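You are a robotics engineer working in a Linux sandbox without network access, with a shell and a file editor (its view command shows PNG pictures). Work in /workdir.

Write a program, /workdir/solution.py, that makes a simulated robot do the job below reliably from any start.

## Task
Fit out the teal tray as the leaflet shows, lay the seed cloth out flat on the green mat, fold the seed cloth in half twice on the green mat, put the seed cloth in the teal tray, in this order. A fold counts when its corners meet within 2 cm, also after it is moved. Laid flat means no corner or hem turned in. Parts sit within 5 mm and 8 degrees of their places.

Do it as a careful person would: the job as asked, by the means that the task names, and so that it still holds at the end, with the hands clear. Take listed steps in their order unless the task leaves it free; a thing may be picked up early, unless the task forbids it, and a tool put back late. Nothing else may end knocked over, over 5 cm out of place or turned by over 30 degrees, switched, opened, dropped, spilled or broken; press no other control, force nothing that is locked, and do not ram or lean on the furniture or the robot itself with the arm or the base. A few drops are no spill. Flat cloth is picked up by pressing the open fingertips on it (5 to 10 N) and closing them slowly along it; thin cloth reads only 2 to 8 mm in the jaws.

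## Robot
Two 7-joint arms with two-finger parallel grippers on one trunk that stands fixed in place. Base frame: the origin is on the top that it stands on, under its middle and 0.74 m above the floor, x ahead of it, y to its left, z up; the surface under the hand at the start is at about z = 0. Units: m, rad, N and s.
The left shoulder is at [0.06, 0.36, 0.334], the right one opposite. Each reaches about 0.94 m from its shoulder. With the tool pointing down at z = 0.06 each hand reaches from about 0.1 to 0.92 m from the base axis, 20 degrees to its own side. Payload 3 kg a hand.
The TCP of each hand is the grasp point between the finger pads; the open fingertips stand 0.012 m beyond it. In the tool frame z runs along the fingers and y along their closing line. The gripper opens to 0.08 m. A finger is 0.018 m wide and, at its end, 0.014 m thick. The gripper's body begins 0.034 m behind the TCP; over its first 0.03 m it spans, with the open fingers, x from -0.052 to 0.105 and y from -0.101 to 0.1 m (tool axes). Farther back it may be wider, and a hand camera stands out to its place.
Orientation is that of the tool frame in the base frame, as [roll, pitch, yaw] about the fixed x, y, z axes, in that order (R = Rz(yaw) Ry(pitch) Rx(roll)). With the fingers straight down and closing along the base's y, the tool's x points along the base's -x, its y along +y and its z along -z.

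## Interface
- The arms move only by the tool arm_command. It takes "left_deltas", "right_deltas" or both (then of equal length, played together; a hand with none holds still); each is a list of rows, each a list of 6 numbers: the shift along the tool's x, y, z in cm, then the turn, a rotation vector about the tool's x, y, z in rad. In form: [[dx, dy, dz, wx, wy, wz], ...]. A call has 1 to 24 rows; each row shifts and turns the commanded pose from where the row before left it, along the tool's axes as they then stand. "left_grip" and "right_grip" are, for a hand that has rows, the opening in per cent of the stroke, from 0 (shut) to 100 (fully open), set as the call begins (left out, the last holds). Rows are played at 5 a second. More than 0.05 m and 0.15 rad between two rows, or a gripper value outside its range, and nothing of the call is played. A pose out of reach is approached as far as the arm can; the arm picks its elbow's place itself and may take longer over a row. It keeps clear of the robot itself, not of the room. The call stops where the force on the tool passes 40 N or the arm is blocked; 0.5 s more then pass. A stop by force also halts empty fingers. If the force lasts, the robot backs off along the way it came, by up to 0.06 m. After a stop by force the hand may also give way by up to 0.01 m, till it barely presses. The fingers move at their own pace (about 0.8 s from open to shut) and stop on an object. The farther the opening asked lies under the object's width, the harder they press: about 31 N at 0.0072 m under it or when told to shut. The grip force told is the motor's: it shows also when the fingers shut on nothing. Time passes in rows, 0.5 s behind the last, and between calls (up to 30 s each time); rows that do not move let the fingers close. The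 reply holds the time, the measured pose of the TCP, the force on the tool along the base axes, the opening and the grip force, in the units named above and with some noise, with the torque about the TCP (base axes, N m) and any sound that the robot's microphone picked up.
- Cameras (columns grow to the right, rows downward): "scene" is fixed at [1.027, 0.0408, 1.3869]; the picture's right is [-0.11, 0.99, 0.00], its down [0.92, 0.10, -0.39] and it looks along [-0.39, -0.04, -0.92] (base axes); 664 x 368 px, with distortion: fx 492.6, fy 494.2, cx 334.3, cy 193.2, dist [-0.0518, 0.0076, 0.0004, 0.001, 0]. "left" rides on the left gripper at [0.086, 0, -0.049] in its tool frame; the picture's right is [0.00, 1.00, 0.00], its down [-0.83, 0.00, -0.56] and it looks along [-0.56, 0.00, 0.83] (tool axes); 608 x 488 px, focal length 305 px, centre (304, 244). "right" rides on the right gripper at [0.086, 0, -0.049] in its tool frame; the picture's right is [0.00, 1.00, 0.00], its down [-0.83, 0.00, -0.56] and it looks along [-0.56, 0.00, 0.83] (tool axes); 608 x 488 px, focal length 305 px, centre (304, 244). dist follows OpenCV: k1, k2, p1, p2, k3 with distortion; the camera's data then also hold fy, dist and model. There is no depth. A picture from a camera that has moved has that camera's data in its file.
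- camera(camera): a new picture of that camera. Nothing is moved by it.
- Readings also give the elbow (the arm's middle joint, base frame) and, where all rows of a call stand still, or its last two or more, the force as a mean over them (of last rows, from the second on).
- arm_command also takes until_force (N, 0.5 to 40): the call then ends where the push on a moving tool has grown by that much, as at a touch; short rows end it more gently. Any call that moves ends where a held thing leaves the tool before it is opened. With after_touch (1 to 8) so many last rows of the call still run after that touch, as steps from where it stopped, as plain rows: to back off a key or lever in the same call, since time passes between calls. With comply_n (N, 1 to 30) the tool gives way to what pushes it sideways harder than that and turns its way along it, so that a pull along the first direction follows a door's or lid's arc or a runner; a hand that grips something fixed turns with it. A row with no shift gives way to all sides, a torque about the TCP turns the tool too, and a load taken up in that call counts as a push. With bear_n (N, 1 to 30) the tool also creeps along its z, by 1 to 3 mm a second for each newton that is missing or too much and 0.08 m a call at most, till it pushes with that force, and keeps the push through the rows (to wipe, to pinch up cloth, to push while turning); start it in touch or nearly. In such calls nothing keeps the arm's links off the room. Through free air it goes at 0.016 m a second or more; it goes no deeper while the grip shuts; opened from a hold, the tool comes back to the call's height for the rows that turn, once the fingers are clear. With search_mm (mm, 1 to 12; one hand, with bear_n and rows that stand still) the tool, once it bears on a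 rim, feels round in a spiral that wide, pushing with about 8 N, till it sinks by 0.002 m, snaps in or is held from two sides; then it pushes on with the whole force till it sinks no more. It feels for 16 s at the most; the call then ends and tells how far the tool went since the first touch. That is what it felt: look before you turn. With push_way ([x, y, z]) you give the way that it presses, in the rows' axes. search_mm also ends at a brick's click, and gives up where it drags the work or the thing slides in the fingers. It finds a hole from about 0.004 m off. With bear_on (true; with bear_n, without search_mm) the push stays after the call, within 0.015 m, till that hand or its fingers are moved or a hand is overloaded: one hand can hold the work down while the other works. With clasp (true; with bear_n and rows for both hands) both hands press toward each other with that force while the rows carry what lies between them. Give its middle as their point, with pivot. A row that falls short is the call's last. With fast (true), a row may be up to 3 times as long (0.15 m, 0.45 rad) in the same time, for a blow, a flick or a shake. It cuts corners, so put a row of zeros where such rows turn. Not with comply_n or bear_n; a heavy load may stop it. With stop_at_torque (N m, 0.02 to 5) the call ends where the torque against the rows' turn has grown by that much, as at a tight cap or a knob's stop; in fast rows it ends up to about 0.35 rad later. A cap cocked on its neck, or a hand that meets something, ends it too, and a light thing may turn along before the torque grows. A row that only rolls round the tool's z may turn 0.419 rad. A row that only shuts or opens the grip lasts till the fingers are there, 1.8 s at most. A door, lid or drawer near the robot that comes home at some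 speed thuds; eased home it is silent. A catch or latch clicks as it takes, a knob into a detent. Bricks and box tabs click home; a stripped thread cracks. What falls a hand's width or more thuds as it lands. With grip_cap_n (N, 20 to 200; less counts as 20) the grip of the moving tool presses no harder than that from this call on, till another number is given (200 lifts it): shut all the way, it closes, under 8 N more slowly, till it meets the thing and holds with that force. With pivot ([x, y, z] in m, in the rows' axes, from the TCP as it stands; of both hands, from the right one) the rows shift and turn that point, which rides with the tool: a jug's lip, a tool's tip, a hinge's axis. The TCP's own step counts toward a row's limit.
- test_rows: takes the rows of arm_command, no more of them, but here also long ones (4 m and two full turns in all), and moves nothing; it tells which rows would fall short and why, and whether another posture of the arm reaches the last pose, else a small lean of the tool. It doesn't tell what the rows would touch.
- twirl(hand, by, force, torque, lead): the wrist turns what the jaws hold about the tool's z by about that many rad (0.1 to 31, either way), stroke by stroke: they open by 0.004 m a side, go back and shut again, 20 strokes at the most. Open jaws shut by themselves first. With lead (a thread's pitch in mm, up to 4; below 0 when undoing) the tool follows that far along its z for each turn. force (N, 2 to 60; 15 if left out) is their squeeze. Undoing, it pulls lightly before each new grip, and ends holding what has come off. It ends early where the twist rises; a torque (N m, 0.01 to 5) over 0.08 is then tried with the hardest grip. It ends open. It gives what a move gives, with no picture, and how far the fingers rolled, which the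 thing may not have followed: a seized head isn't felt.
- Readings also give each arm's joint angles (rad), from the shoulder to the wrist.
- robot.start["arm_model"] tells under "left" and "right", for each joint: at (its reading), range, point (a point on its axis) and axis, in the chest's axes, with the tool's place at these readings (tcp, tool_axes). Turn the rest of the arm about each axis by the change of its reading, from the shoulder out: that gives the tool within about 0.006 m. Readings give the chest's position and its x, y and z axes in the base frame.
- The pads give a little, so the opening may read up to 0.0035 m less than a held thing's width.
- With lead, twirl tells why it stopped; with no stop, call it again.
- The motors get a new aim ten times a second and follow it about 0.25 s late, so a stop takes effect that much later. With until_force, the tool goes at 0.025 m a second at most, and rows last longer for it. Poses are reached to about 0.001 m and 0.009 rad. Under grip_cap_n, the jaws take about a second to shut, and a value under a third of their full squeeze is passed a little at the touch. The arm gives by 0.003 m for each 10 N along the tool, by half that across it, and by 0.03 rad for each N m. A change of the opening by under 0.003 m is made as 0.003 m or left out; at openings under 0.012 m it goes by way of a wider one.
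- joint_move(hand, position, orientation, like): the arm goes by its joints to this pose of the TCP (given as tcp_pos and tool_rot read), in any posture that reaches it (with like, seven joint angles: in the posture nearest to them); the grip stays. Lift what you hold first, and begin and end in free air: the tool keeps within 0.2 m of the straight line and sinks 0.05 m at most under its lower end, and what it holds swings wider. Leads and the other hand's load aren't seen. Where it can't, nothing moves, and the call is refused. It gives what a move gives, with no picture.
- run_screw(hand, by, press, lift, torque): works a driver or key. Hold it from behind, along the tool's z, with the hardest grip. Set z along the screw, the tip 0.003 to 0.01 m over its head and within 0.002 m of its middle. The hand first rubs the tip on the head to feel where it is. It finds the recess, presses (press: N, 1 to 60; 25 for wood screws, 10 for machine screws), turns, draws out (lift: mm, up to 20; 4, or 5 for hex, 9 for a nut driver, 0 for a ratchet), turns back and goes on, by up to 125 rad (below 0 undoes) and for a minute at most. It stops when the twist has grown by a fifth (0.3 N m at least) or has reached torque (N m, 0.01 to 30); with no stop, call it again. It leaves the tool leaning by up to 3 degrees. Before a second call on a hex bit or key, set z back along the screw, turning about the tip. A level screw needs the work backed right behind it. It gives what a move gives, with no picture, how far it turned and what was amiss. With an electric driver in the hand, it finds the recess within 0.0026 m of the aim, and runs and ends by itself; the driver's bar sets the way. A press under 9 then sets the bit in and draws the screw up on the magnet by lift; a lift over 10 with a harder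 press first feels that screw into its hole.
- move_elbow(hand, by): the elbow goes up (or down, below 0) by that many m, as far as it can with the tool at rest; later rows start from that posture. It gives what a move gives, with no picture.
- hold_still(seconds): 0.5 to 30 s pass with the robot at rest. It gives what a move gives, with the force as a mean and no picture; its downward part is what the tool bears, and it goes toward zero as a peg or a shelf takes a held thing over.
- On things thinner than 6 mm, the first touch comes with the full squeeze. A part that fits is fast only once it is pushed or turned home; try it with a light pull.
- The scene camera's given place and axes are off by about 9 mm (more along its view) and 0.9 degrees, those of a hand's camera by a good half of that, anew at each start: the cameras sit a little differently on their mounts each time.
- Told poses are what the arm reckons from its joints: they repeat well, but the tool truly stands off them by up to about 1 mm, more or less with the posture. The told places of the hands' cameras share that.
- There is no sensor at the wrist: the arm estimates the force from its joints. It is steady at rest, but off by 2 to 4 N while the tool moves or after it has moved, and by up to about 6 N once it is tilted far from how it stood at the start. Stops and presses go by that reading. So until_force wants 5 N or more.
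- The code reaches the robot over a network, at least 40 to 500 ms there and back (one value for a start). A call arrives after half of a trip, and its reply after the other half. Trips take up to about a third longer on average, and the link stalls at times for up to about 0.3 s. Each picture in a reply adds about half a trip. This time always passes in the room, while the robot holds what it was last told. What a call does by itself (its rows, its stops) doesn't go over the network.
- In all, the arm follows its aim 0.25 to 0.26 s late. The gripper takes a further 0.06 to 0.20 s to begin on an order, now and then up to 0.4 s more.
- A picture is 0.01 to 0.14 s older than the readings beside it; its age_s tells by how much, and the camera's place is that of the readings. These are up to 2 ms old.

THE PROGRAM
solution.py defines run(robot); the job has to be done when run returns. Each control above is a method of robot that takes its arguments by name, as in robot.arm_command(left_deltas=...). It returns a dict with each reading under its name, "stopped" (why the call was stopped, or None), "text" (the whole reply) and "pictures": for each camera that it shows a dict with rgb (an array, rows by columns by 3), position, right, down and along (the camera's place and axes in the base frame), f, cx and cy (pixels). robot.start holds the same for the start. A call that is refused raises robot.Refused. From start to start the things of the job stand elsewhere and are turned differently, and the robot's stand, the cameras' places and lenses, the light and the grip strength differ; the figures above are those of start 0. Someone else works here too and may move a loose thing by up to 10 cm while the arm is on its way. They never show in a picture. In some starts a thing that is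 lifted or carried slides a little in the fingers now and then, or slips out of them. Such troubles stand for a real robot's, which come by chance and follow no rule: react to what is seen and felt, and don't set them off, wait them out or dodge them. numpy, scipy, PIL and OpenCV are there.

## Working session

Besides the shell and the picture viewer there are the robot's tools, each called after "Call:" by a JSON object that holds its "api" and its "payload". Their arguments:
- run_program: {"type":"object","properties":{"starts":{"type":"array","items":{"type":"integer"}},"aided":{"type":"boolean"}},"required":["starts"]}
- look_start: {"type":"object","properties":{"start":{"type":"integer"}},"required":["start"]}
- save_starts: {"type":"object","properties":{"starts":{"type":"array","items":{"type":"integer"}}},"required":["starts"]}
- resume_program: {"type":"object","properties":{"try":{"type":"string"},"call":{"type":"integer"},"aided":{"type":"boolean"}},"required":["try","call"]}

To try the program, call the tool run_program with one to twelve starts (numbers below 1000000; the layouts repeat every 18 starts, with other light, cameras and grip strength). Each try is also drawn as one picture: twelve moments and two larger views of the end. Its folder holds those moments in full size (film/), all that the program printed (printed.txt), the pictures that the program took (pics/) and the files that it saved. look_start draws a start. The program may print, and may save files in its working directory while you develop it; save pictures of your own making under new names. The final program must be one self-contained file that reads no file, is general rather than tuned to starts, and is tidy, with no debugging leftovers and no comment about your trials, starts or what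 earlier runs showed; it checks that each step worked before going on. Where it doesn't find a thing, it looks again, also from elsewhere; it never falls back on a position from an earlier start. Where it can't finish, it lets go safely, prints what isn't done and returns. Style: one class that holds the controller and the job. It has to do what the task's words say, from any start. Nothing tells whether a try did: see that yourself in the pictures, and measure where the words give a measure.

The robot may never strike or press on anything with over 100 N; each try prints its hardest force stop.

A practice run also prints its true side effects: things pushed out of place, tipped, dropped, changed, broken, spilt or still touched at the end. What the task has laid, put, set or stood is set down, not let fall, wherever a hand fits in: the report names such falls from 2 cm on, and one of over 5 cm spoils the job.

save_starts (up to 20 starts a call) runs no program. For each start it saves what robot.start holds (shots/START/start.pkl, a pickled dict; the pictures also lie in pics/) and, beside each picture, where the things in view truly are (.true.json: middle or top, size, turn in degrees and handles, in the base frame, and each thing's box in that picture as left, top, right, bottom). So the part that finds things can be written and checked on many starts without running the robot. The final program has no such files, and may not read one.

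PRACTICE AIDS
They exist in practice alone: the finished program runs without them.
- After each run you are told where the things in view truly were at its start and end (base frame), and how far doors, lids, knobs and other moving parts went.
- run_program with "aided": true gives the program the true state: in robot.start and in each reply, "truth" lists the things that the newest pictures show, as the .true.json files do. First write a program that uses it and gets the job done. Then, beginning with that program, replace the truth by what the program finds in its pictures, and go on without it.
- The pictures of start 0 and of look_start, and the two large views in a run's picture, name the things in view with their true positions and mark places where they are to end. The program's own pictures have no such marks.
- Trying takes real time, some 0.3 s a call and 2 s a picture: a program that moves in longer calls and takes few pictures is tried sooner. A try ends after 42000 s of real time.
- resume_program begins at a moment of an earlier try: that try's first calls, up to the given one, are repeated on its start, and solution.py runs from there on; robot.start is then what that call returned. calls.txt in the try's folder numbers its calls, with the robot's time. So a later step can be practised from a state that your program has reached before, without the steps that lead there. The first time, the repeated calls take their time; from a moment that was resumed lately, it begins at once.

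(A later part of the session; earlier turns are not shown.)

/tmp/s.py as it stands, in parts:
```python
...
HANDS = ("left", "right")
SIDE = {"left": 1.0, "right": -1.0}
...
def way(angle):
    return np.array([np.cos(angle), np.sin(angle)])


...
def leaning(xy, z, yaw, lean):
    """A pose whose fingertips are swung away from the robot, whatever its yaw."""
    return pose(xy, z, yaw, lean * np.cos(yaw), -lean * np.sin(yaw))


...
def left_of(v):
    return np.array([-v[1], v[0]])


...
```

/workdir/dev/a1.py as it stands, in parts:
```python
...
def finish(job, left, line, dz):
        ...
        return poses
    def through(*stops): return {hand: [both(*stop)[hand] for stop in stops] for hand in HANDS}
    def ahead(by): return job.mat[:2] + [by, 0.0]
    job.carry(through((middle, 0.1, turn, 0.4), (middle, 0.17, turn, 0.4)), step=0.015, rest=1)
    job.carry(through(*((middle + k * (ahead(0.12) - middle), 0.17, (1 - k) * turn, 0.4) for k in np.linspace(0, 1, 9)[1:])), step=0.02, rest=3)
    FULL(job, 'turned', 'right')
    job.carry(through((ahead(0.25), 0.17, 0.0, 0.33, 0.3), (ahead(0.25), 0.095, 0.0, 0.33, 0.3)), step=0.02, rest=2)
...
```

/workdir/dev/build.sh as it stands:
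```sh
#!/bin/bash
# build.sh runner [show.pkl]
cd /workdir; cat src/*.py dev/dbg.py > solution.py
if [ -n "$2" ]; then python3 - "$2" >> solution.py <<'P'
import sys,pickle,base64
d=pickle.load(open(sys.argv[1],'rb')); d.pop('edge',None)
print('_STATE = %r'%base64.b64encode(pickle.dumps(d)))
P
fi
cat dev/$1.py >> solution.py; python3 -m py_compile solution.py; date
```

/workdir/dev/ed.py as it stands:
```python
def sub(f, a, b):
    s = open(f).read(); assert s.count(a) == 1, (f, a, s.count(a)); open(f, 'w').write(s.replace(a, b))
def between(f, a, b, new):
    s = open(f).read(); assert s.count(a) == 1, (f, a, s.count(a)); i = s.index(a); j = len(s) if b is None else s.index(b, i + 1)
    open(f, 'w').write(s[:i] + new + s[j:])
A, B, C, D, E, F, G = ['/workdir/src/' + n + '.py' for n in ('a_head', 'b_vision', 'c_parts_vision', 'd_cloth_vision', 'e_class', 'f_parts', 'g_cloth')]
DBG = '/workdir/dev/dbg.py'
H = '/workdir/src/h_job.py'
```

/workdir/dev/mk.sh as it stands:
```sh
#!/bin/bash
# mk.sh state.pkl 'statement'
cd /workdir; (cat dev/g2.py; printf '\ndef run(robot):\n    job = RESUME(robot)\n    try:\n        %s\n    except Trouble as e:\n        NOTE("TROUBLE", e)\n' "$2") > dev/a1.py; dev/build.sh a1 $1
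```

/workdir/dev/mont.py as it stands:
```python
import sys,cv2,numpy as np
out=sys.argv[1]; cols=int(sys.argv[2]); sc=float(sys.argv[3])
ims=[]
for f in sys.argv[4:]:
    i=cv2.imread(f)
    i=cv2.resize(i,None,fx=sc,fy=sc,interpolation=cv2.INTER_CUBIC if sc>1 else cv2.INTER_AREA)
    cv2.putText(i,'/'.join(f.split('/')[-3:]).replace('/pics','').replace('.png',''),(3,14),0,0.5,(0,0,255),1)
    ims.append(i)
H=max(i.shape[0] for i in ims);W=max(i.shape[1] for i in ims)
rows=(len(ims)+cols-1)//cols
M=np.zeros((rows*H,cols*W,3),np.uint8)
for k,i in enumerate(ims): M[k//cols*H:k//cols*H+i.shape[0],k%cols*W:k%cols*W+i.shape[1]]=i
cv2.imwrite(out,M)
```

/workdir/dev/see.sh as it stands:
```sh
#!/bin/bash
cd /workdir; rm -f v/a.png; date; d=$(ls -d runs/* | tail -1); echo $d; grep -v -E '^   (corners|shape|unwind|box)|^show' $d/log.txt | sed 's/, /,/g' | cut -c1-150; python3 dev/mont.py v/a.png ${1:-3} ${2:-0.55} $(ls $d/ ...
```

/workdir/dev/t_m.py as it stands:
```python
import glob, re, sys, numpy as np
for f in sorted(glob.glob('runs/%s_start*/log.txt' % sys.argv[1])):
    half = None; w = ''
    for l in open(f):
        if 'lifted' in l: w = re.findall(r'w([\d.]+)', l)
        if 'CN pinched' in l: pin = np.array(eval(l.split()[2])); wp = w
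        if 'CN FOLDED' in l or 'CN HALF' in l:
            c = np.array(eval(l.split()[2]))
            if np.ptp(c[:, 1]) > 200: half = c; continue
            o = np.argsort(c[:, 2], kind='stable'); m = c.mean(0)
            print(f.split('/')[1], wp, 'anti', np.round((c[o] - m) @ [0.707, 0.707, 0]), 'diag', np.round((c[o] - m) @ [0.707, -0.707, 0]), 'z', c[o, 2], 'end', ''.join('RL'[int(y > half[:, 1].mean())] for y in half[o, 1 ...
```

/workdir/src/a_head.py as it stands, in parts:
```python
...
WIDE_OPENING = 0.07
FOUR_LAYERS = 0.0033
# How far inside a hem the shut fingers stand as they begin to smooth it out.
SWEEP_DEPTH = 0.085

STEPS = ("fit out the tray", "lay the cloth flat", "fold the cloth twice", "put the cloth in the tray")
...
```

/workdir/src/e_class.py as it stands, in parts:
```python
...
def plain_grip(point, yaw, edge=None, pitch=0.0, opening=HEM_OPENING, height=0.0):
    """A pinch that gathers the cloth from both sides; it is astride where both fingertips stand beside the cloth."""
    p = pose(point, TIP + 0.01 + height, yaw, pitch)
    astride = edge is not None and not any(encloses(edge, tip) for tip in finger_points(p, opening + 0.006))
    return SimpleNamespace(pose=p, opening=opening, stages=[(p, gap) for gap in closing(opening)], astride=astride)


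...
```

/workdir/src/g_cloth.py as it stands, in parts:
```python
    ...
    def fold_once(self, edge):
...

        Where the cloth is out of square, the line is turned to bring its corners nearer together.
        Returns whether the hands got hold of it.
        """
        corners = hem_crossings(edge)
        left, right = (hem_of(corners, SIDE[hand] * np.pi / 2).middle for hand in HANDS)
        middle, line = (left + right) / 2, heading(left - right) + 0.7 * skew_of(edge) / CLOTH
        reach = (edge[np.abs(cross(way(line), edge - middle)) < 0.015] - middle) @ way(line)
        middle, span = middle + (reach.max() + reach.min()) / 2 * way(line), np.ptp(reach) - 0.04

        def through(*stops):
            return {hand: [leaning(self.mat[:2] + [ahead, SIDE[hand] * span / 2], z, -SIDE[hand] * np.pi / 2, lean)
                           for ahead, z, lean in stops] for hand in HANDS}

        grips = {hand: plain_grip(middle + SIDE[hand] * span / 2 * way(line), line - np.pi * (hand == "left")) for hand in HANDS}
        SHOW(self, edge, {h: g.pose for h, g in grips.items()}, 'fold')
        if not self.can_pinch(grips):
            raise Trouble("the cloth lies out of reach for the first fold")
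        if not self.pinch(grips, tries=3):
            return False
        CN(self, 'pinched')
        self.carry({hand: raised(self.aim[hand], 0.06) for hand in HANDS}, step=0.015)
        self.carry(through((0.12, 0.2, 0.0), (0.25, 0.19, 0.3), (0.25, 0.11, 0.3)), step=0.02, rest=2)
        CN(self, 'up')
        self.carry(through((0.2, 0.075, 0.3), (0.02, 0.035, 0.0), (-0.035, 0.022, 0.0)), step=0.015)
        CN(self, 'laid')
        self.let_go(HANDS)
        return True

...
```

Call:
{"api": "resume_program", "payload": {"try": "077_start14", "call": 159, "aided": true}}

```text
start 14: the program ran to its end; ended at 339 s after 38 calls; force stops 0; side effects: none; picture: runs/097_start14/film.png
truly, at the start (base frame, m): teal tray middle [0.507, 0.321, 0.016], turned 87.0 degrees; bamboo lath middle [0.511, -0.497, 0.011], turned 165.0 degrees; bamboo lath middle [0.546, -0.349, 0.022], turned 88.0 degrees; bamboo lath middle [0.548, -0.295, 0.022], turned 88.0 degrees; bamboo lath middle [0.549, -0.241, 0.022], turned 88.0 degrees; seed cloth middle [0.446, 0.018, 0.025], its own corners [[0.547, 0.01, 0.008], [0.459, 0.01, 0.001], [0.386, 0.028, 0.001], [0.476, -0.001, 0.039]], 16% lying open; green mat top [0.51, 0.005, 0.0], turned 90.0 degrees; teal tray top [0.514, 0.321, 0.016], turned 87.0 degrees; parts board middle [0.517, -0.321, 0.014], turned 88.0 degrees; leaflet middle [0.194, -0.019, 0.133], turned 93.0 degrees
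truly, at the end (base frame, m): teal tray middle [0.507, 0.321, 0.016], turned 87.0 degrees; bamboo lath middle [0.511, -0.497, 0.011], turned 165.0 degrees; bamboo lath middle [0.546, -0.349, 0.022], turned 88.0 degrees; bamboo lath middle [0.548, -0.295, 0.022], turned 88.0 degrees; bamboo lath middle [0.549, -0.241, 0.022], turned 88.0 degrees; white seed label middle [0.379, -0.286, 0.049], turned 88.0 degrees; seed cloth middle [0.577, 0.043, 0.008], its own corners [[0.618, -0.072, 0.001], [0.69, 0.096, 0.006], [0.683, -0.007, 0.001], [0.632, -0.063, 0.001]], 36% lying open; green mat top [0.51, 0.005, 0.0], turned 90.0 degrees; teal tray top [0.514, 0.321, 0.016], turned 87.0 degrees; parts board middle [0.517, -0.321, 0.014], turned 88.0 degrees; leaflet middle [0.194, -0.019, 0.133], turned 93.0 degrees
```

```bash
cd /workdir && dev/see.sh 4 0.5; python3 dev/t_m.py 097
```

```text
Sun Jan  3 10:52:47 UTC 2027
runs/097_start14
   CN HALF [[613,-153,2],[615,-148,1],[613,168,1],[614,164,2]] pairs 4 5 all 321 0.009
 285.5 pressed   l [461 385 301] F[ 0 -2  1] w43.6 g0 | r [594   6  15] F[1 1 2] w43.9 g0 |  rt13
 287.2 slid      r [583   6  15] F[3 0 3] w43.9 g0 |  rt18
   CN back [[607,-150,2],[609,-146,1],[606,167,1],[607,163,2]] pairs 4 5 all 317 0.01
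gap 0.03594423855973049
 294.1 SHORT left [0.467 0.005 0.142 0.002 0.38  0.   ] off 33 [-0.23  0.25  0.89  2.41 -1.05  0.47  1.54] [0.199,0.3269,0.628]  || left hand out of r
 299.2 pressed   l [470   5  17] F[-1  1  5] w43.6 g0 | r [608   5  15] F[0 1 6] w43.9 g0 |  rt34
 306.8 pinch     l [467   5  17] F[0 0 9] w2.2 g33 | r [607   6  15] F[0 1 8] w2.2 g33 |  rt60
 308.9 lifted    l [465   6  27] F[-1  1  0] w2.2 g33 | r [607   5  26] F[ 1  0 -1] w2.2 g33 |  rt69
   CN pinched [[601,-136,2],[600,-138,1],[600,153,1],[601,148,3]] pairs 2 5 all 291 0.03
   CN turned [[625,-62,26],[550,105,1],[686,63,1],[634,-63,25]] pairs 9 138 all 189 0.18
   CN laid [[618,-71,1],[687,98,6],[681,-4,1],[632,-61,1]] pairs 17 75 all 183 0.036
   CN FOLDED [[618,-72,1],[690,96,6],[683,-7,1],[632,-63,1]] pairs 17 76 all 183 0.039
097_start14 ['2.2', '2.2'] anti [-69.  22. -53. 100.] diag [ 16.  16.  20. -52.] z [1 1 1 6] end RLLR drawn in [17 15 16 10]
```

View /workdir/v/a.png

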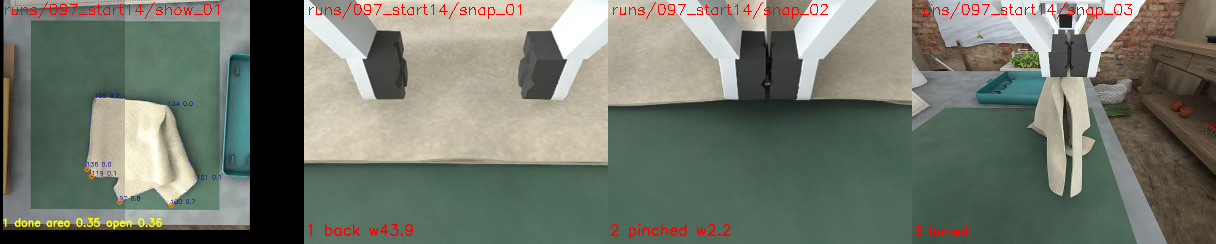

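```bash
cd /workdir && cat dev/callof.py; grep "^show" runs/077_start14/log.txt | head -12 | cut -c1-50; sed -n 128,140p runs/077_start14/calls.txt | cut -c1-90
```

```text
import sys,re
# call number of the look after fold 1, and the show file after it
for d in sys.argv[1:]:
    L=open('runs/'+d+'/log.txt').read().split('\n'); i=next(k for k,l in enumerate(L) if 'CN FOLDED' in l)
    t=float(next(l for l in L[i:] if ' pressed ' in l).split()[0]); sh=next(l for l in L[i:] if l.startswith('show')).split()[1]
    c=[l.split() for l in open('runs/'+d+'/calls.txt') if 'camera' in l and float(l.split()[1])<t]
    print(d,c[-1][0],'show',sh)
show 1  area 0.14 open 0.16
show 2  area 0.34 open 0.36
show 3  area 0.59 open 0.60
show 4 sweep area 0.91 open 0.90
show 5 sweep area 0.95 open 0.94
show 6 sweep area 0.96 open 0.94
show 7  area 0.96 open 0.94
show 8 FLAT area 0.99 open 0.99
show 9 fold area 0.99 open 0.99
show 10 fold area 0.51 open 0.51
show 11 take area 0.26 open 0.27
show 12 end area 0.23 open 0.25
128 220.1 s arm_command
129 222.9 s arm_command
130 227.8 s arm_command
131 229.5 s arm_command
132 230.8 s arm_command
133 232.3 s arm_command
134 234.6 s arm_command
135 234.8 s camera
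136 235.1 s camera
137 236.9 s joint_move
138 239.4 s arm_command
139 240.9 s arm_command
140 242.0 s arm_command
```

```bash
cd /workdir && python3 - <<'E'
import sys,re; sys.path.insert(0,'dev')
from ed import *
sub(G,"middle, span = middle + (reach.max() + reach.min()) / 2 * way(line), np.ptp(reach) - 0.04","middle = middle + (reach.max() + reach.min()) / 2 * way(line) - STRIP / 2 * left_of(way(line))\n        span = np.ptp(reach) - 0.04")
between(G,"        def through(*stops):\n            return {hand: [leaning(self.mat","        grips = {hand: plain_grip(middle",'''        def through(*stops):
            return {hand: [leaning(self.mat[:2] + [ahead, 0.0] + SIDE[hand] * span / 2 * left_of(way(turn)), z,
                                   turn - SIDE[hand] * np.pi / 2, lean) for ahead, z, lean, turn in stops] for hand in HANDS}

''')
sub(G,"through((0.12, 0.2, 0.0), (0.25, 0.19, 0.3), (0.25, 0.11, 0.3))","through((0.12, 0.2, 0.0, 0.0), (0.25, 0.19, 0.3, 0.0), (0.25, 0.11, 0.3, 0.0))")
sub(G,"through((0.2, 0.075, 0.3), (0.02, 0.035, 0.0), (-0.035, 0.022, 0.0))","through((0.2, 0.075, 0.3, SLANT), (0.02, 0.035, 0.0, SLANT), (-0.03, 0.022, 0.0, SLANT))")
sub(A,"FOUR_LAYERS = 0.0033\n","FOUR_LAYERS = 0.0033\nSTRIP = 0.008\nSLANT = -0.25\n")
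E
dev/mk.sh runs/077_start14/show_08.pkl 'job.fold_once(job.see_cloth()); strip(job, BACK=0)'
```

```text
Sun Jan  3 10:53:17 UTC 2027
```

```bash
cd /workdir && ls && wc -l src/*.py solution.py && cat dev/g2.py && cat dev/mk.sh dev/build.sh dev/see.sh
```

```text
__pycache__
dev
pics
runs
shots
solution.py
src
start0
v
   169 src/a_head.py
   167 src/b_vision.py
   161 src/c_parts_vision.py
   220 src/d_cloth_vision.py
   231 src/e_class.py
   333 src/f_parts.py
   428 src/g_cloth.py
    49 src/h_job.py
  1976 solution.py
  3734 total

def CROP(job, tag, c):
    _S[0] += 1
    r = job.robot.camera(camera=c); job._truth = r.get('truth') or job._truth
    im = cv2.resize(np.ascontiguousarray(np.array(r['pictures'][c]['rgb'])[::-1, ::-1, ::-1][10:254, 152:456]), (608, 488))
    cv2.putText(im, '%d %s' % (_S[0], tag), (3, 470), 0, 1.0, (0, 0, 255), 2)
    cv2.imwrite('snap_%02d.png' % _S[0], im); CN(job, tag, 0, False)
def SCENE(job, tag, dy=0.0):
    _S[0] += 1
    r = job.robot.camera(camera='scene'); job._truth = r.get('truth') or job._truth
    u = int(334 + (job.mat[1] + dy) * 335)
    im = cv2.resize(np.ascontiguousarray(np.array(r['pictures']['scene']['rgb'])[..., ::-1][135:295, u - 100:u + 100]), (608, 488), interpolation=cv2.INTER_CUBIC)
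    cv2.putText(im, '%d %s' % (_S[0], tag), (3, 470), 0, 1.0, (0, 0, 255), 2)
    cv2.imwrite('snap_%02d.png' % _S[0], im); CN(job, tag, 0, False)
def HEMV(job, tag, c='right'):
    _S[0] += 1
    r = job.robot.camera(camera=c); job._truth = r.get('truth') or job._truth
    im = cv2.resize(np.ascontiguousarray(np.array(r['pictures'][c]['rgb'])[::-1, ::-1, ::-1][30:335, 114:494]), (608, 488))
    cv2.putText(im, '%d %s w%.1f' % (_S[0], tag, 1000 * job.width(c)), (3, 470), 0, 1.0, (0, 0, 255), 2)
    cv2.imwrite('snap_%02d.png' % _S[0], im); CN(job, tag, 0, False)
def swung(xy, z, yaw, by): return pose(xy, z, yaw, way(yaw) @ by, cross(way(yaw), by))
def feas(job, paths):
    rows = {}
    for h, path in paths.items():
        line = [job.aim[h]]
        for p in path: line += list(np.linspace(line[-1], p, 4)[1:])
        rows[h + '_deltas'] = [job.row(a, b) for a, b in zip(line, line[1:])]
    r = job.robot.test_rows(**rows)
    return r['text']
def finish(job, left, line, dz):
    span = np.linalg.norm((job.aim["left"] - job.aim["right"])[:2])
    middle, turn = left.pose[:2] + span / 2 * way(line), line + np.pi / 2
    def both(point, z, yaw, pitch, lean=0.0, lying=0.0):
        poses = {hand: leaning(point + SIDE[hand] * span / 2 * left_of(way(yaw)), z, yaw - SIDE[hand] * np.pi / 2, lean) + [0, 0, 0, 0, pitch, 0] for hand in HANDS}
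        poses["left"][:3] += dz * np.array([-lying, 0.0, 1 - lying])
        return poses
    def through(*stops): return {hand: [both(*stop)[hand] for stop in stops] for hand in HANDS}
    def ahead(by): return job.mat[:2] + [by, 0.0]
    job.carry(through((middle, 0.1, turn, 0.4), (middle, 0.17, turn, 0.4)), step=0.015, rest=1)
    job.carry(through(*((middle + k * (ahead(0.12) - middle), 0.17, (1 - k) * turn, 0.4) for k in np.linspace(0, 1, 9)[1:])), step=0.02, rest=3)
    FULL(job, 'turned', 'right')
    job.carry(through((ahead(0.25), 0.17, 0.0, 0.33, 0.3), (ahead(0.25), 0.095, 0.0, 0.33, 0.3)), step=0.02, rest=2)
    job.carry(through((ahead(0.2), 0.065, 0.0, 0.33, 0.3, 0.3), (ahead(0.04), 0.035, 0.0, 0.33, 0.2, 0.8), (ahead(-0.015), 0.026, 0.0, 0.33, 0.15, 1.0)), step=0.015)
    CN(job, 'laid'); job.let_go(HANDS)
    edge = job.see_cloth(); CN(job, 'FOLDED', 0, False); SHOW(job, edge, {}, 'done')
def firm(job, edge=None, OPEN=0.044, N=18, INSET=0.022, PITCH=0.2):
    edge = job.see_cloth() if edge is None else edge
    CN(job, 'HALF', 0, False)
    spine, hems = (hem_of(hem_crossings(edge), facing).middle for facing in (np.pi, 0.0))
    line = heading(hems - spine)
    left = plain_grip(spine + 0.011 * way(line), line, pitch=0.33, opening=OPEN)
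    right = plain_grip(hems - INSET * way(line), line + np.pi, pitch=PITCH, opening=OPEN)
    NOTE('gap', gap_between(left.pose, right.pose))
    if not job.pinch({'left': left, 'right': right}, force=N): NOTE('MISSED'); return
    HEMV(job, 'pinched'); HEMV(job, 'pinched', 'left')
    finish(job, left, line, 0.0)
def strip(job, edge=None, OPEN=0.044, N=9, INSET=0.007, PITCH=-0.06, BACK=0.012):
    edge = job.see_cloth() if edge is None else edge
    CN(job, 'HALF', 0, False)
    spine, hems = (hem_of(hem_crossings(edge), facing).middle for facing in (np.pi, 0.0))
    line = heading(hems - spine)
    if BACK:
        p = pose(hems - 0.02 * way(line), TIP + 0.008, line + np.pi)
        job.move({'left': [job.rest_pose('left')] * 2, 'right': [job.apart('right', p), raised(p, 0.1)]}, opening=OPEN)
        job.move({'right': raised(p, 0.02)}, rest=1); job.press({'right': p}, 4)
        job.move({'right': shifted(job.aim['right'], -BACK * way(line))}, step=0.004, rest=1, bear_n=4); LOG('slid', job, ['right'])
        job.move({'right': raised(job.aim['right'], 0.015)}, rest=1); HEMV(job, 'back')
    left = plain_grip(spine + 0.009 * way(line), line, pitch=0.38, opening=OPEN)
    right = plain_grip(hems - INSET * way(line), line + np.pi, pitch=PITCH, opening=OPEN)
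    NOTE('gap', gap_between(left.pose, right.pose))
    if not job.pinch({'left': left, 'right': right}, force=N): NOTE('MISSED'); return
    HEMV(job, 'pinched')
    finish(job, left, line, 0.0)
#!/bin/bash
# mk.sh state.pkl 'statement'
cd /workdir; (cat dev/g2.py; printf '\ndef run(robot):\n    job = RESUME(robot)\n    try:\n        %s\n    except Trouble as e:\n        NOTE("TROUBLE", e)\n' "$2") > dev/a1.py; dev/build.sh a1 $1
#!/bin/bash
# build.sh runner [show.pkl]
cd /workdir; cat src/*.py dev/dbg.py > solution.py
if [ -n "$2" ]; then python3 - "$2" >> solution.py <<'P'
import sys,pickle,base64
d=pickle.load(open(sys.argv[1],'rb')); d.pop('edge',None)
print('_STATE = %r'%base64.b64encode(pickle.dumps(d)))
P
fi
cat dev/$1.py >> solution.py; python3 -m py_compile solution.py; date
#!/bin/bash
cd /workdir; rm -f v/a.png; date; d=$(ls -d runs/* | tail -1); echo $d; grep -v -E '^   (corners|shape|unwind|box)|^show' $d/log.txt | sed 's/, /,/g' | cut -c1-150; python3 dev/mont.py v/a.png ${1:-3} ${2:-0.55} $(ls $d/snap_*.png $d/show_*.png 2>/dev/null)
```

Call:
{"api": "resume_program", "payload": {"try": "077_start14", "call": 136, "aided": true}}

```text
start 14: the program ran to its end; ended at 326 s after 54 calls; force stops 0; side effects: none; picture: runs/098_start14/film.png
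truly, at the start (base frame, m): teal tray middle [0.507, 0.321, 0.016], turned 87.0 degrees; bamboo lath middle [0.511, -0.497, 0.011], turned 165.0 degrees; bamboo lath middle [0.546, -0.349, 0.022], turned 88.0 degrees; bamboo lath middle [0.548, -0.295, 0.022], turned 88.0 degrees; bamboo lath middle [0.549, -0.241, 0.022], turned 88.0 degrees; seed cloth middle [0.446, 0.018, 0.025], its own corners [[0.547, 0.01, 0.008], [0.459, 0.01, 0.001], [0.386, 0.028, 0.001], [0.476, -0.001, 0.039]], 16% lying open; green mat top [0.51, 0.005, 0.0], turned 90.0 degrees; teal tray top [0.514, 0.321, 0.016], turned 87.0 degrees; parts board middle [0.517, -0.321, 0.014], turned 88.0 degrees; leaflet middle [0.194, -0.019, 0.133], turned 93.0 degrees
truly, at the end (base frame, m): teal tray middle [0.507, 0.321, 0.016], turned 87.0 degrees; bamboo lath middle [0.511, -0.497, 0.011], turned 165.0 degrees; bamboo lath middle [0.546, -0.349, 0.022], turned 88.0 degrees; bamboo lath middle [0.548, -0.295, 0.022], turned 88.0 degrees; bamboo lath middle [0.549, -0.241, 0.022], turned 88.0 degrees; white seed label middle [0.379, -0.286, 0.049], turned 88.0 degrees; seed cloth middle [0.571, 0.024, 0.007], its own corners [[0.629, -0.041, 0.014], [0.65, 0.022, 0.001], [0.676, 0.026, 0.001], [0.632, -0.06, 0.001]], 30% lying open; green mat top [0.51, 0.005, 0.0], turned 90.0 degrees; teal tray top [0.514, 0.321, 0.016], turned 87.0 degrees; parts board middle [0.517, -0.321, 0.014], turned 88.0 degrees; leaflet middle [0.194, -0.019, 0.133], turned 93.0 degrees
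```

```bash
cd /workdir && dev/see.sh 4 0.5; python3 dev/t_m.py 098
```

```text
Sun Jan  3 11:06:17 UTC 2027
runs/098_start14
 246.8 pressed   l [538 128  14] F[-1  0  5] w43.9 g0 | r [ 522 -148   14] F[1 1 3] w43.6 g0 |  rt484
 255.8 pinch     l [537 128  14] F[-1 -1  6] w2.3 g33 | r [ 522 -148   14] F[-1  2  8] w2.3 g33 |  rt518
 258.0 lifted    l [536 129  26] F[ 0 -1  0] w2.3 g33 | r [ 520 -148   25] F[0 1 1] w2.3 g33 |  rt526
   CN pinched [[655,-175,1],[387,-147,15],[409,157,16],[671,141,1]] pairs 263 270 all 413 0.028
   CN up [[765,-153,-36],[748,-141,-36],[749,165,-37],[761,162,-34]] pairs 13 21 all 318 0.114
   CN laid [[574,-183,1],[579,-177,1],[654,129,1],[654,124,2]] pairs 5 8 all 322 0.025
   CN HALF [[574,-183,1],[579,-177,1],[654,129,1],[654,124,2]] pairs 5 8 all 322 0.009
gap 0.0484710593622327
 285.9 pressed   l [477   5  17] F[-1  0  4] w43.7 g0 | r [611 -28  15] F[0 0 5] w43.7 g0 |  rt593
 295.1 pinch     l [472   6  17] F[ 2 -2  9] w3.4 g33 | r [608 -28  15] F[0 2 8] w2.5 g32 |  rt626
 297.3 lifted    l [472   7  28] F[ 0 -1  1] w3.4 g33 | r [608 -30  26] F[ 0  2 -1] w2.5 g34 |  rt633
   CN pinched [[575,-164,2],[570,-170,1],[642,120,1],[645,107,1]] pairs 8 13 all 299 0.028
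   CN turned [[624,-52,21],[553,-9,1],[605,-1,1],[649,-71,26]] pairs 32 53 all 117 0.177
   CN laid [[628,-40,15],[650,22,1],[675,26,1],[632,-60,1]] pairs 25 25 all 96 0.031
   CN FOLDED [[629,-41,14],[650,22,1],[676,26,1],[632,-60,1]] pairs 23 26 all 97 0.034
098_start14 ['3.4', '2.5'] anti [ 27.  48. -43. -32.] diag [-23.  -7.  23.   7.] z [ 1  1  1 14] end RLLR drawn in [ 7  9 17 19]
```

View /workdir/v/a.png

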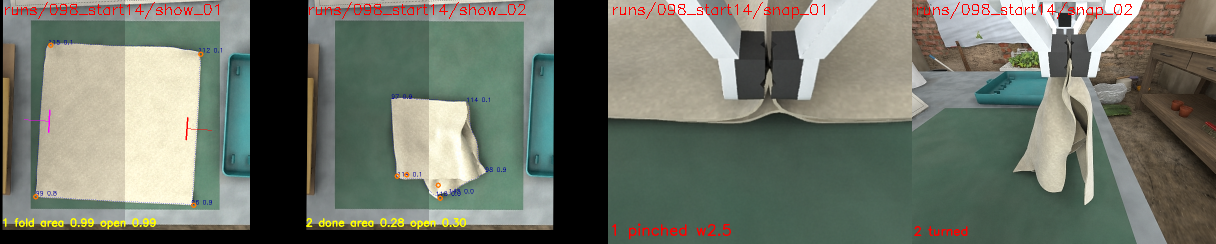

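```bash
cd /workdir && cat src/a_head.py src/e_class.py
```

```text
"""Fit out the sprouting tray, lay the seed cloth flat, fold it twice and put it in the tray."""
from contextlib import suppress
from itertools import combinations, product
from types import SimpleNamespace

import cv2
import numpy as np
from scipy.optimize import least_squares
from scipy.spatial.transform import Rotation

HANDS = ("left", "right")
SIDE = {"left": 1.0, "right": -1.0}
OTHER = {"left": "right", "right": "left"}
UP = np.array([0.0, 0.0, 1.0])

# The hand, in its tool frame (m).
TIP = 0.012
STROKE = 0.08
CAMERA_MOUNT = np.array([0.086, 0.0, -0.049])
FLIP = np.diag([-1.0, 1.0, -1.0])
HAND_BOXES = (((-0.034, -0.101, -0.12), (0.034, 0.101, -0.034)),
              ((-0.052, -0.025, -0.12), (0.105, 0.025, -0.034)))
# From the shoulder to the wrist: any nearer, and the elbow swings back to the wall.
REACH = (0.35, 0.79)
SAFE_HEIGHT = 0.17
# Nearer to its shoulder than this, an arm is too stiff to press gently on the table.
STIFF_RANGE = 0.425

# The things of the job (m).
CLOTH = 0.313
TRAY = np.array([0.229, 0.229, 0.031])
TRAY_FLOOR = 0.004
SLOTS = (0.078, 0.026, -0.026, -0.078)
POCKET = np.array([-0.1218, 0.0])
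POCKET_FLOOR = 0.012
POCKET_THROAT = 0.0295
BOARD = np.array([0.3, 0.2, 0.008])
RIBS = (-0.04, 0.1)
HOLDER = np.array([-0.1395, 0.03])
LATH = np.array([0.218, 0.024, 0.012])
PLATE = np.array([0.002, 0.056, 0.032])
STAKE = np.array([0.002, 0.014, 0.05])
PLATE_HEIGHT = STAKE[2] + PLATE[2] / 2

# A pinch across a hem: how far inside it the inner fingertip stands, and the opening (m).
HEM_DEPTH = 0.034
HEM_OPENING = 0.044
# The opening with which the folded cloth is taken, and what four layers read at least in the jaws.
WIDE_OPENING = 0.07
FOUR_LAYERS = 0.0033
STRIP = 0.008
SLANT = -0.25
# How far inside a hem the shut fingers stand as they begin to smooth it out.
SWEEP_DEPTH = 0.085

STEPS = ("fit out the tray", "lay the cloth flat", "fold the cloth twice", "put the cloth in the tray")
# How often a thing is tried: failures in a row, rounds of looking for laths, passes and
# sweeps in laying the cloth flat, and fresh starts with the cloth.
GIVE_UP = 4
ROUNDS = 16
PASSES = 24
SWEEPS = 6
FRESH_STARTS = 5

# The mat's colour as log(G/R), log(G/B); every picture is balanced to it.
MAT_CHROMA = np.array([0.27, 0.16])


# ---------------------------------------------------------------- geometry

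def unit(v):
    v = np.asarray(v, float)
    return v / np.maximum(np.linalg.norm(v, axis=-1, keepdims=True), 1e-12)


def wrap(angle, period=2 * np.pi):
    return (angle + period / 2) % period - period / 2


def ramp(values, low, high):
    return np.clip((values - low) / (high - low), 0, 1)


def heading(v):
    return float(np.arctan2(v[1], v[0]))


def way(angle):
    return np.array([np.cos(angle), np.sin(angle)])


def cross(a, b):
    return a[..., 0] * b[..., 1] - a[..., 1] * b[..., 0]


def at(xy, z):
    xy = np.asarray(xy, float)[..., :2]
    return np.concatenate([xy, np.broadcast_to(z, xy.shape[:-1])[..., None]], -1)


def turned(yaw, pitch=0.0, roll=0.0):
    return Rotation.from_euler("xyz", [roll, pitch, yaw]).as_matrix()


def pose(xy, z, yaw, pitch=0.0, roll=0.0):
    """A hand's pose: fingers down, the camera behind them as seen along yaw.

    Pitch swings the fingertips ahead and roll swings them to the left. Yaw is not wrapped.
    """
    return np.array([xy[0], xy[1], z, yaw, pitch, roll], float)


def leaning(xy, z, yaw, lean):
    """A pose whose fingertips are swung away from the robot, whatever its yaw."""
    return pose(xy, z, yaw, lean * np.cos(yaw), -lean * np.sin(yaw))


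def tool_axes(p):
    return Rotation.from_euler("yxz", [-p[4], p[5], p[3]]).as_matrix() @ FLIP


def raised(p, by):
    return p + [0, 0, by, 0, 0, 0]


def shifted(p, by):
    return p + [by[0], by[1], 0, 0, 0, 0]


def left_of(v):
    return np.array([-v[1], v[0]])


def beside(place, offset, z):
    """The upright place at an offset in a thing's own level axes."""
    return pose(place[:2] + turned(place[3])[:2, :2] @ offset, z, place[3])


def bringing(held, goal):
    """The hand's pose that has a thing at a goal, given the thing's place in the hand's upright axes."""
    p = pose(goal, goal[2], goal[3] - held[3], held[4] - goal[4], goal[5])
    p[:3] -= tool_axes(p) @ FLIP @ held[:3]
    return p


def camera_pose(xy, z, yaw, pitch=0.0, roll=0.0):
    """The pose that puts a hand's camera at a point."""
    p = pose(xy, z, yaw, pitch, roll)
    p[:3] -= tool_axes(p) @ CAMERA_MOUNT
    return p


def outline(corners, spacing, inset=0.0):
    """Points along a level polygon (anticlockwise), with their tangents and outward normals."""
    points, tangents = [], []
    for a, b in zip(corners, np.roll(corners, -1, 0)):
        length = np.linalg.norm(b - a)
        steps = np.linspace(inset, length - inset, spacing)[:, None]
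        points.append(a + steps * unit(b - a))
        tangents.append(np.tile(unit(b - a), (spacing, 1)))
    tangents = np.vstack(tangents)
    return np.vstack(points), tangents, np.cross(tangents, UP)


def rectangle(centre, yaw, length, width, z=0.0):
    signs = np.array([[-1, -1], [1, -1], [1, 1], [-1, 1]])
    return at(np.asarray(centre)[:2] + (signs * [length / 2, width / 2]) @ turned(yaw)[:2, :2].T, z)


# ---------------------------------------------------------------- room for the hands

def hand_points(p):
    """Points on the hand's body and camera at a pose."""
    local = [np.array(list(product(*(np.linspace(a, b, n) for a, b, n in zip(low, high, counts)))))
             for (low, high), counts in zip(HAND_BOXES, ((3, 9, 3), (7, 3, 3)))]
    return p[:3] + np.vstack(local) @ tool_axes(p).T


def finger_points(p, opening):
    """Points on the ends of the two fingers at a pose."""
    spans = [sign * (opening / 2 + thick) for sign in (-1, 1) for thick in (0.0, 0.007, 0.014)]
    return p[:3] + np.array(list(product((-0.009, 0.0, 0.009), spans, (TIP,)))) @ tool_axes(p).T


def beyond_box(points, place, size):
    """Roughly how far points are beside an upright box."""
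    return (np.abs((points[:, :2] - place[:2]) @ turned(place[3])[:2, :2]) - np.array(size[:2]) / 2).max(1)


def shoulder(hand):
    return np.array([0.06, 0.36 * SIDE[hand]])


def arm_of(hand, p):
    """From the shoulder to the wrist, as seen from above."""
    return p[:2] - 0.3 * tool_axes(p)[:2, 2] - shoulder(hand)


def in_reach(hand, p, margin=0.3):
    """Whether the wrist gets to a pose, and the last joint is in range there."""
    arm = arm_of(hand, p)
    twist = SIDE[hand] * (p[3] - heading(arm))
    return REACH[0] < np.linalg.norm(arm) < REACH[1] and -3.64 + margin < twist < 2.07 - margin


def gap_between(left, right):
    """Roughly the least room between the two hands and forearms."""
    hands, arms = [], []
    for hand, p in zip(HANDS, (left, right)):
        hands.append(hand_points(p))
        wrist = p[:3] - 0.31 * tool_axes(p)[:, 2]
        back = shoulder(hand) - wrist[:2]
        rise = np.interp(np.linalg.norm(back), (0.35, 0.6, 0.8), (1.3, 0.6, 0.15))
        forearm = [wrist + at(unit(back) * d, rise * max(d - 0.09, 0.0)) for d in np.linspace(0, 0.33, 12)]
        housing = wrist + at(0.088 * unit(back) + 0.055 * left_of(unit(back)), 0.0)
        arms.append(np.vstack([np.linspace(p[:3] - 0.13 * tool_axes(p)[:, 2], wrist, 7), forearm, housing]))

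    def least(a, b):
        return np.linalg.norm(a[:, None] - b, axis=-1).min()

    return min(least(*hands) - 0.005, least(*arms) - 0.115,
               least(hands[0], arms[1]) - 0.06, least(hands[1], arms[0]) - 0.06)


def tilt(side, yaw, thickness, opening):
    """The roll that has the fingertip on one side so much higher than the other."""
    return np.sign(cross(way(yaw), side)) * thickness / (max(opening, 0.016) + 0.014)


def closing(opening):
    """The openings by which the jaws close slowly."""
    return [*np.linspace(opening, 0.0055, round(opening / 0.009) + 1), 0.0]


def hem_grip(hem, inward, yaw, pitch=0.0, thickness=0.0, depth=HEM_DEPTH):
    """A pinch across a hem: one fingertip stays on the cloth while the other scrapes the hem up to it."""
    opening = depth + HEM_OPENING - HEM_DEPTH
    stages = [(pose(hem + (depth - gap / 2) * inward, TIP + 0.01, yaw, pitch, tilt(inward, yaw, thickness, gap)), gap)
              for gap in closing(opening)]
    return SimpleNamespace(pose=stages[0][0], opening=opening, stages=stages, astride=False)


def plain_grip(point, yaw, edge=None, pitch=0.0, opening=HEM_OPENING, height=0.0):
    """A pinch that gathers the cloth from both sides; it is astride where both fingertips stand beside the cloth."""
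    p = pose(point, TIP + 0.01 + height, yaw, pitch)
    astride = edge is not None and not any(encloses(edge, tip) for tip in finger_points(p, opening + 0.006))
    return SimpleNamespace(pose=p, opening=opening, stages=[(p, gap) for gap in closing(opening)], astride=astride)


def stroke_to(hem, outward, yaw):
    """The poses of a stroke out over a hem, each with its opening.

    The inner fingertip stays where it is, and the outer one glides a layer higher.
    """
    return [(pose(hem + (opening / 2 - SWEEP_DEPTH) * outward, TIP + 0.003, yaw, 0.0, tilt(outward, yaw, 0.0026, opening)), opening)
            for opening in np.linspace(0.0, STROKE, 4)]


class Trouble(Exception):
    """A step of the job did not work."""


class Slip(Trouble):
    """A hand lost what it held."""


class SproutingTrayJob:
    """The controller and the job."""

    def __init__(self, robot):
        self.robot = robot
        self.state = robot.start
        self.aim = {hand: np.zeros(6) for hand in HANDS}
        self.aim = {hand: self.measured(hand) for hand in HANDS}
        self.gains = {hand: np.ones(3, np.float32) for hand in HANDS}
        self.mounts = {hand: np.zeros(6) for hand in HANDS}
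        self.mat = self.leaflet = self.tray = self.board = self.label = self.clearance = None
        self.laths = []
        self.misses = []
        self.done = 0

    # ------------------------------------------------------------ motion

    def measured(self, hand):
        axes = Rotation.from_euler("xyz", self.state[hand + "_tool_rot"]).as_matrix()
        pitch, roll, yaw = Rotation.from_matrix(axes @ FLIP).as_euler("yxz")
        p = self.state[hand + "_tcp_pos"]
        return pose(p, p[2], self.aim[hand][3] + wrap(yaw - self.aim[hand][3]), -pitch, roll)

    def width(self, hand):
        return self.state[hand + "_gripper_width"]

    def force(self, hand):
        return np.array(self.state.get(hand + "_mean force", self.state[hand + "_force"]))

    def move(self, paths, step=0.045, opening=None, rest=0, **options):
        """Move hands together through their poses; returns why they were stopped, if they were."""
        paths = {hand: np.vstack([self.aim[hand], path]) for hand, path in paths.items()}
        poses = {hand: [path[0]] for hand, path in paths.items()}
        for leg in range(1, len(next(iter(paths.values())))):
            spans = [path[leg] - path[leg - 1] for path in paths.values()]
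            count = max(max(np.linalg.norm(s[:3]) / step, np.hypot(s[3], np.hypot(s[4], s[5])) / 0.125) for s in spans)
            for hand, path in paths.items():
                poses[hand] += list(np.linspace(path[leg - 1], path[leg], max(1, int(np.ceil(count))) + 1)[1:])
        rows = {hand: [self.row(a, b) for a, b in zip(line, line[1:])] + [[0.0] * 6] * rest
                for hand, line in poses.items()}
        if opening is not None:
            options.update({hand + "_grip": float(np.clip(100 * opening / STROKE, 0, 100)) for hand in paths})
        for first in range(0, len(next(iter(rows.values()))), 24):
            self.state = self.robot.arm_command(**{hand + "_deltas": line[first:first + 24]
                                                   for hand, line in rows.items()}, **options)
            for hand, line in poses.items():
                self.aim[hand] = line[min(first + 24, len(line) - 1)]
                reached = self.measured(hand)
                off = np.linalg.norm((reached - self.aim[hand])[:3])
                if self.state["stopped"] or "bear_n" in options or off > (0.002 if rest and not any(rows[hand][:first + 24][-1]) else 0.008):
                    self.aim[hand] = reached
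            if self.state["stopped"]:
                break
        return self.state["stopped"]

    @staticmethod
    def row(start, end):
        axes = tool_axes(start)
        turn = Rotation.from_matrix(axes.T @ tool_axes(end)).as_rotvec()
        return [float(v) for v in (*(100 * (end - start)[:3] @ axes), *turn)]

    def holds(self, hand):
        return self.width(hand) > 0.0008

    def carry(self, paths, **options):
        """Move hands that hold something, and go no further if they lose it or are stopped."""
        stopped = self.move(paths, **options)
        if not all(self.holds(hand) for hand in paths):
            raise Slip("what was held slipped from the fingers")
        if stopped and "until_force" not in options:
            raise Trouble(stopped)

    def stay(self, hands, rows=1, **options):
        return self.move({hand: self.aim[hand] for hand in hands}, rest=rows - 1, **options)

    def unwind(self):
        """Bring raised arms that have wound themselves round at the shoulder back to their plain posture."""
        for hand, p in self.aim.items():
            if abs(self.state[hand + "_joint angles"][2]) > 0.55 and p[2] > 0.16:
                out = SIDE[hand] * heading(arm_of(hand, p))
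                try:
                    self.state = self.robot.joint_move(
                        hand=hand, position=p[:3].tolist(), like=[-out, 0.0, 0.0, 2.2, 0.0, 1.0, SIDE[hand] * p[3] - out],
                        orientation=Rotation.from_matrix(tool_axes(p)).as_euler("xyz").tolist())
                except self.robot.Refused:
                    continue

    def look(self, hand):
        return self.corrected(make_view(self.robot.camera(camera=hand)["pictures"][hand], hand, self.width(hand)))

    def corrected(self, view):
        view.rgb = np.where(view.rgb.min(-1, keepdims=True) > 250, view.rgb, view.rgb * self.gains[view.hand])
        return remounted(view, self.mounts[view.hand])

    def boxes(self, skip=None):
        """The rigid things on the table, as places and sizes of boxes that stand on it."""
        boxes = [(lath, (*LATH[:2], lath_ends(lath)[:, 2].max() + LATH[2] / 2)) for lath in self.laths if lath is not skip]
        if self.board is not None:
            boxes += [(self.board, BOARD)] + [(beside(self.board, (x, 0.0), 0.0), (0.008, BOARD[1], 0.016)) for x in RIBS]
        if self.tray is not None:
            boxes += [(self.tray, (*TRAY[:2], TRAY_FLOOR)), (beside(self.tray, POCKET, 0.0), (0.014, 0.026, 0.034))]
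            for sign in (-1, 1):
                boxes += [(beside(self.tray, (0.113 * sign, 0.0), 0.0), (0.004, *TRAY[1:])),
                          (beside(self.tray, (0.0, 0.113 * sign), 0.0), (TRAY[0], 0.004, TRAY[2]))]
        if self.label is not None and self.label is not skip:
            boxes.append((self.label, (0.01, PLATE[1], self.label[2] + PLATE[2] / 2)))
        return boxes

    def room_at(self, p, opening=None, skip=None):
        """The least room between a hand and the rigid things; its fingers count if an opening is given."""
        points = hand_points(p) if opening is None else np.vstack([hand_points(p), finger_points(p, opening)])
        rooms = [points[:, 1].min() - (self.mat[1] - 0.65)]
        if self.leaflet is not None:
            ahead = points[:, :2] @ self.leaflet.normal - self.leaflet.depth + 0.48 * points[:, 2]
            aside = np.abs(points[:, 1] - self.mat[1]) - 0.28
            rooms.append(np.max([0.9 * ahead, aside, points[:, 2] - 0.27], 0).min())
        rooms += [np.maximum(beyond_box(points, place, size), points[:, 2] - size[2]).min() for place, size in self.boxes(skip)]
        return min(rooms)

    # ------------------------------------------------------------ finding the way about

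    def survey(self):
        """Find the mat, and calibrate both cameras on its edges."""
        self.move({hand: camera_pose((0.44, 0.24 * SIDE[hand]), 0.40, 0.0, -0.3) for hand in HANDS}, opening=STROKE)
        views = [self.look(hand) for hand in HANDS]
        mat = locate_mat(views)
        if mat is None:
            raise Trouble("the green mat was not found")
        for ahead, aside, z, yaw in ((0.0, 0.26, 0.27, 1.57), (0.15, 0.2, 0.32, 2.6)):
            self.move({hand: camera_pose(mat[:2] + [ahead, aside * SIDE[hand]], z, -yaw * SIDE[hand], -0.1)
                       for hand in HANDS})
            views += [self.look(hand) for hand in HANDS]
        self.gains, self.mounts, self.mat, share = calibrate(views, mat)
```

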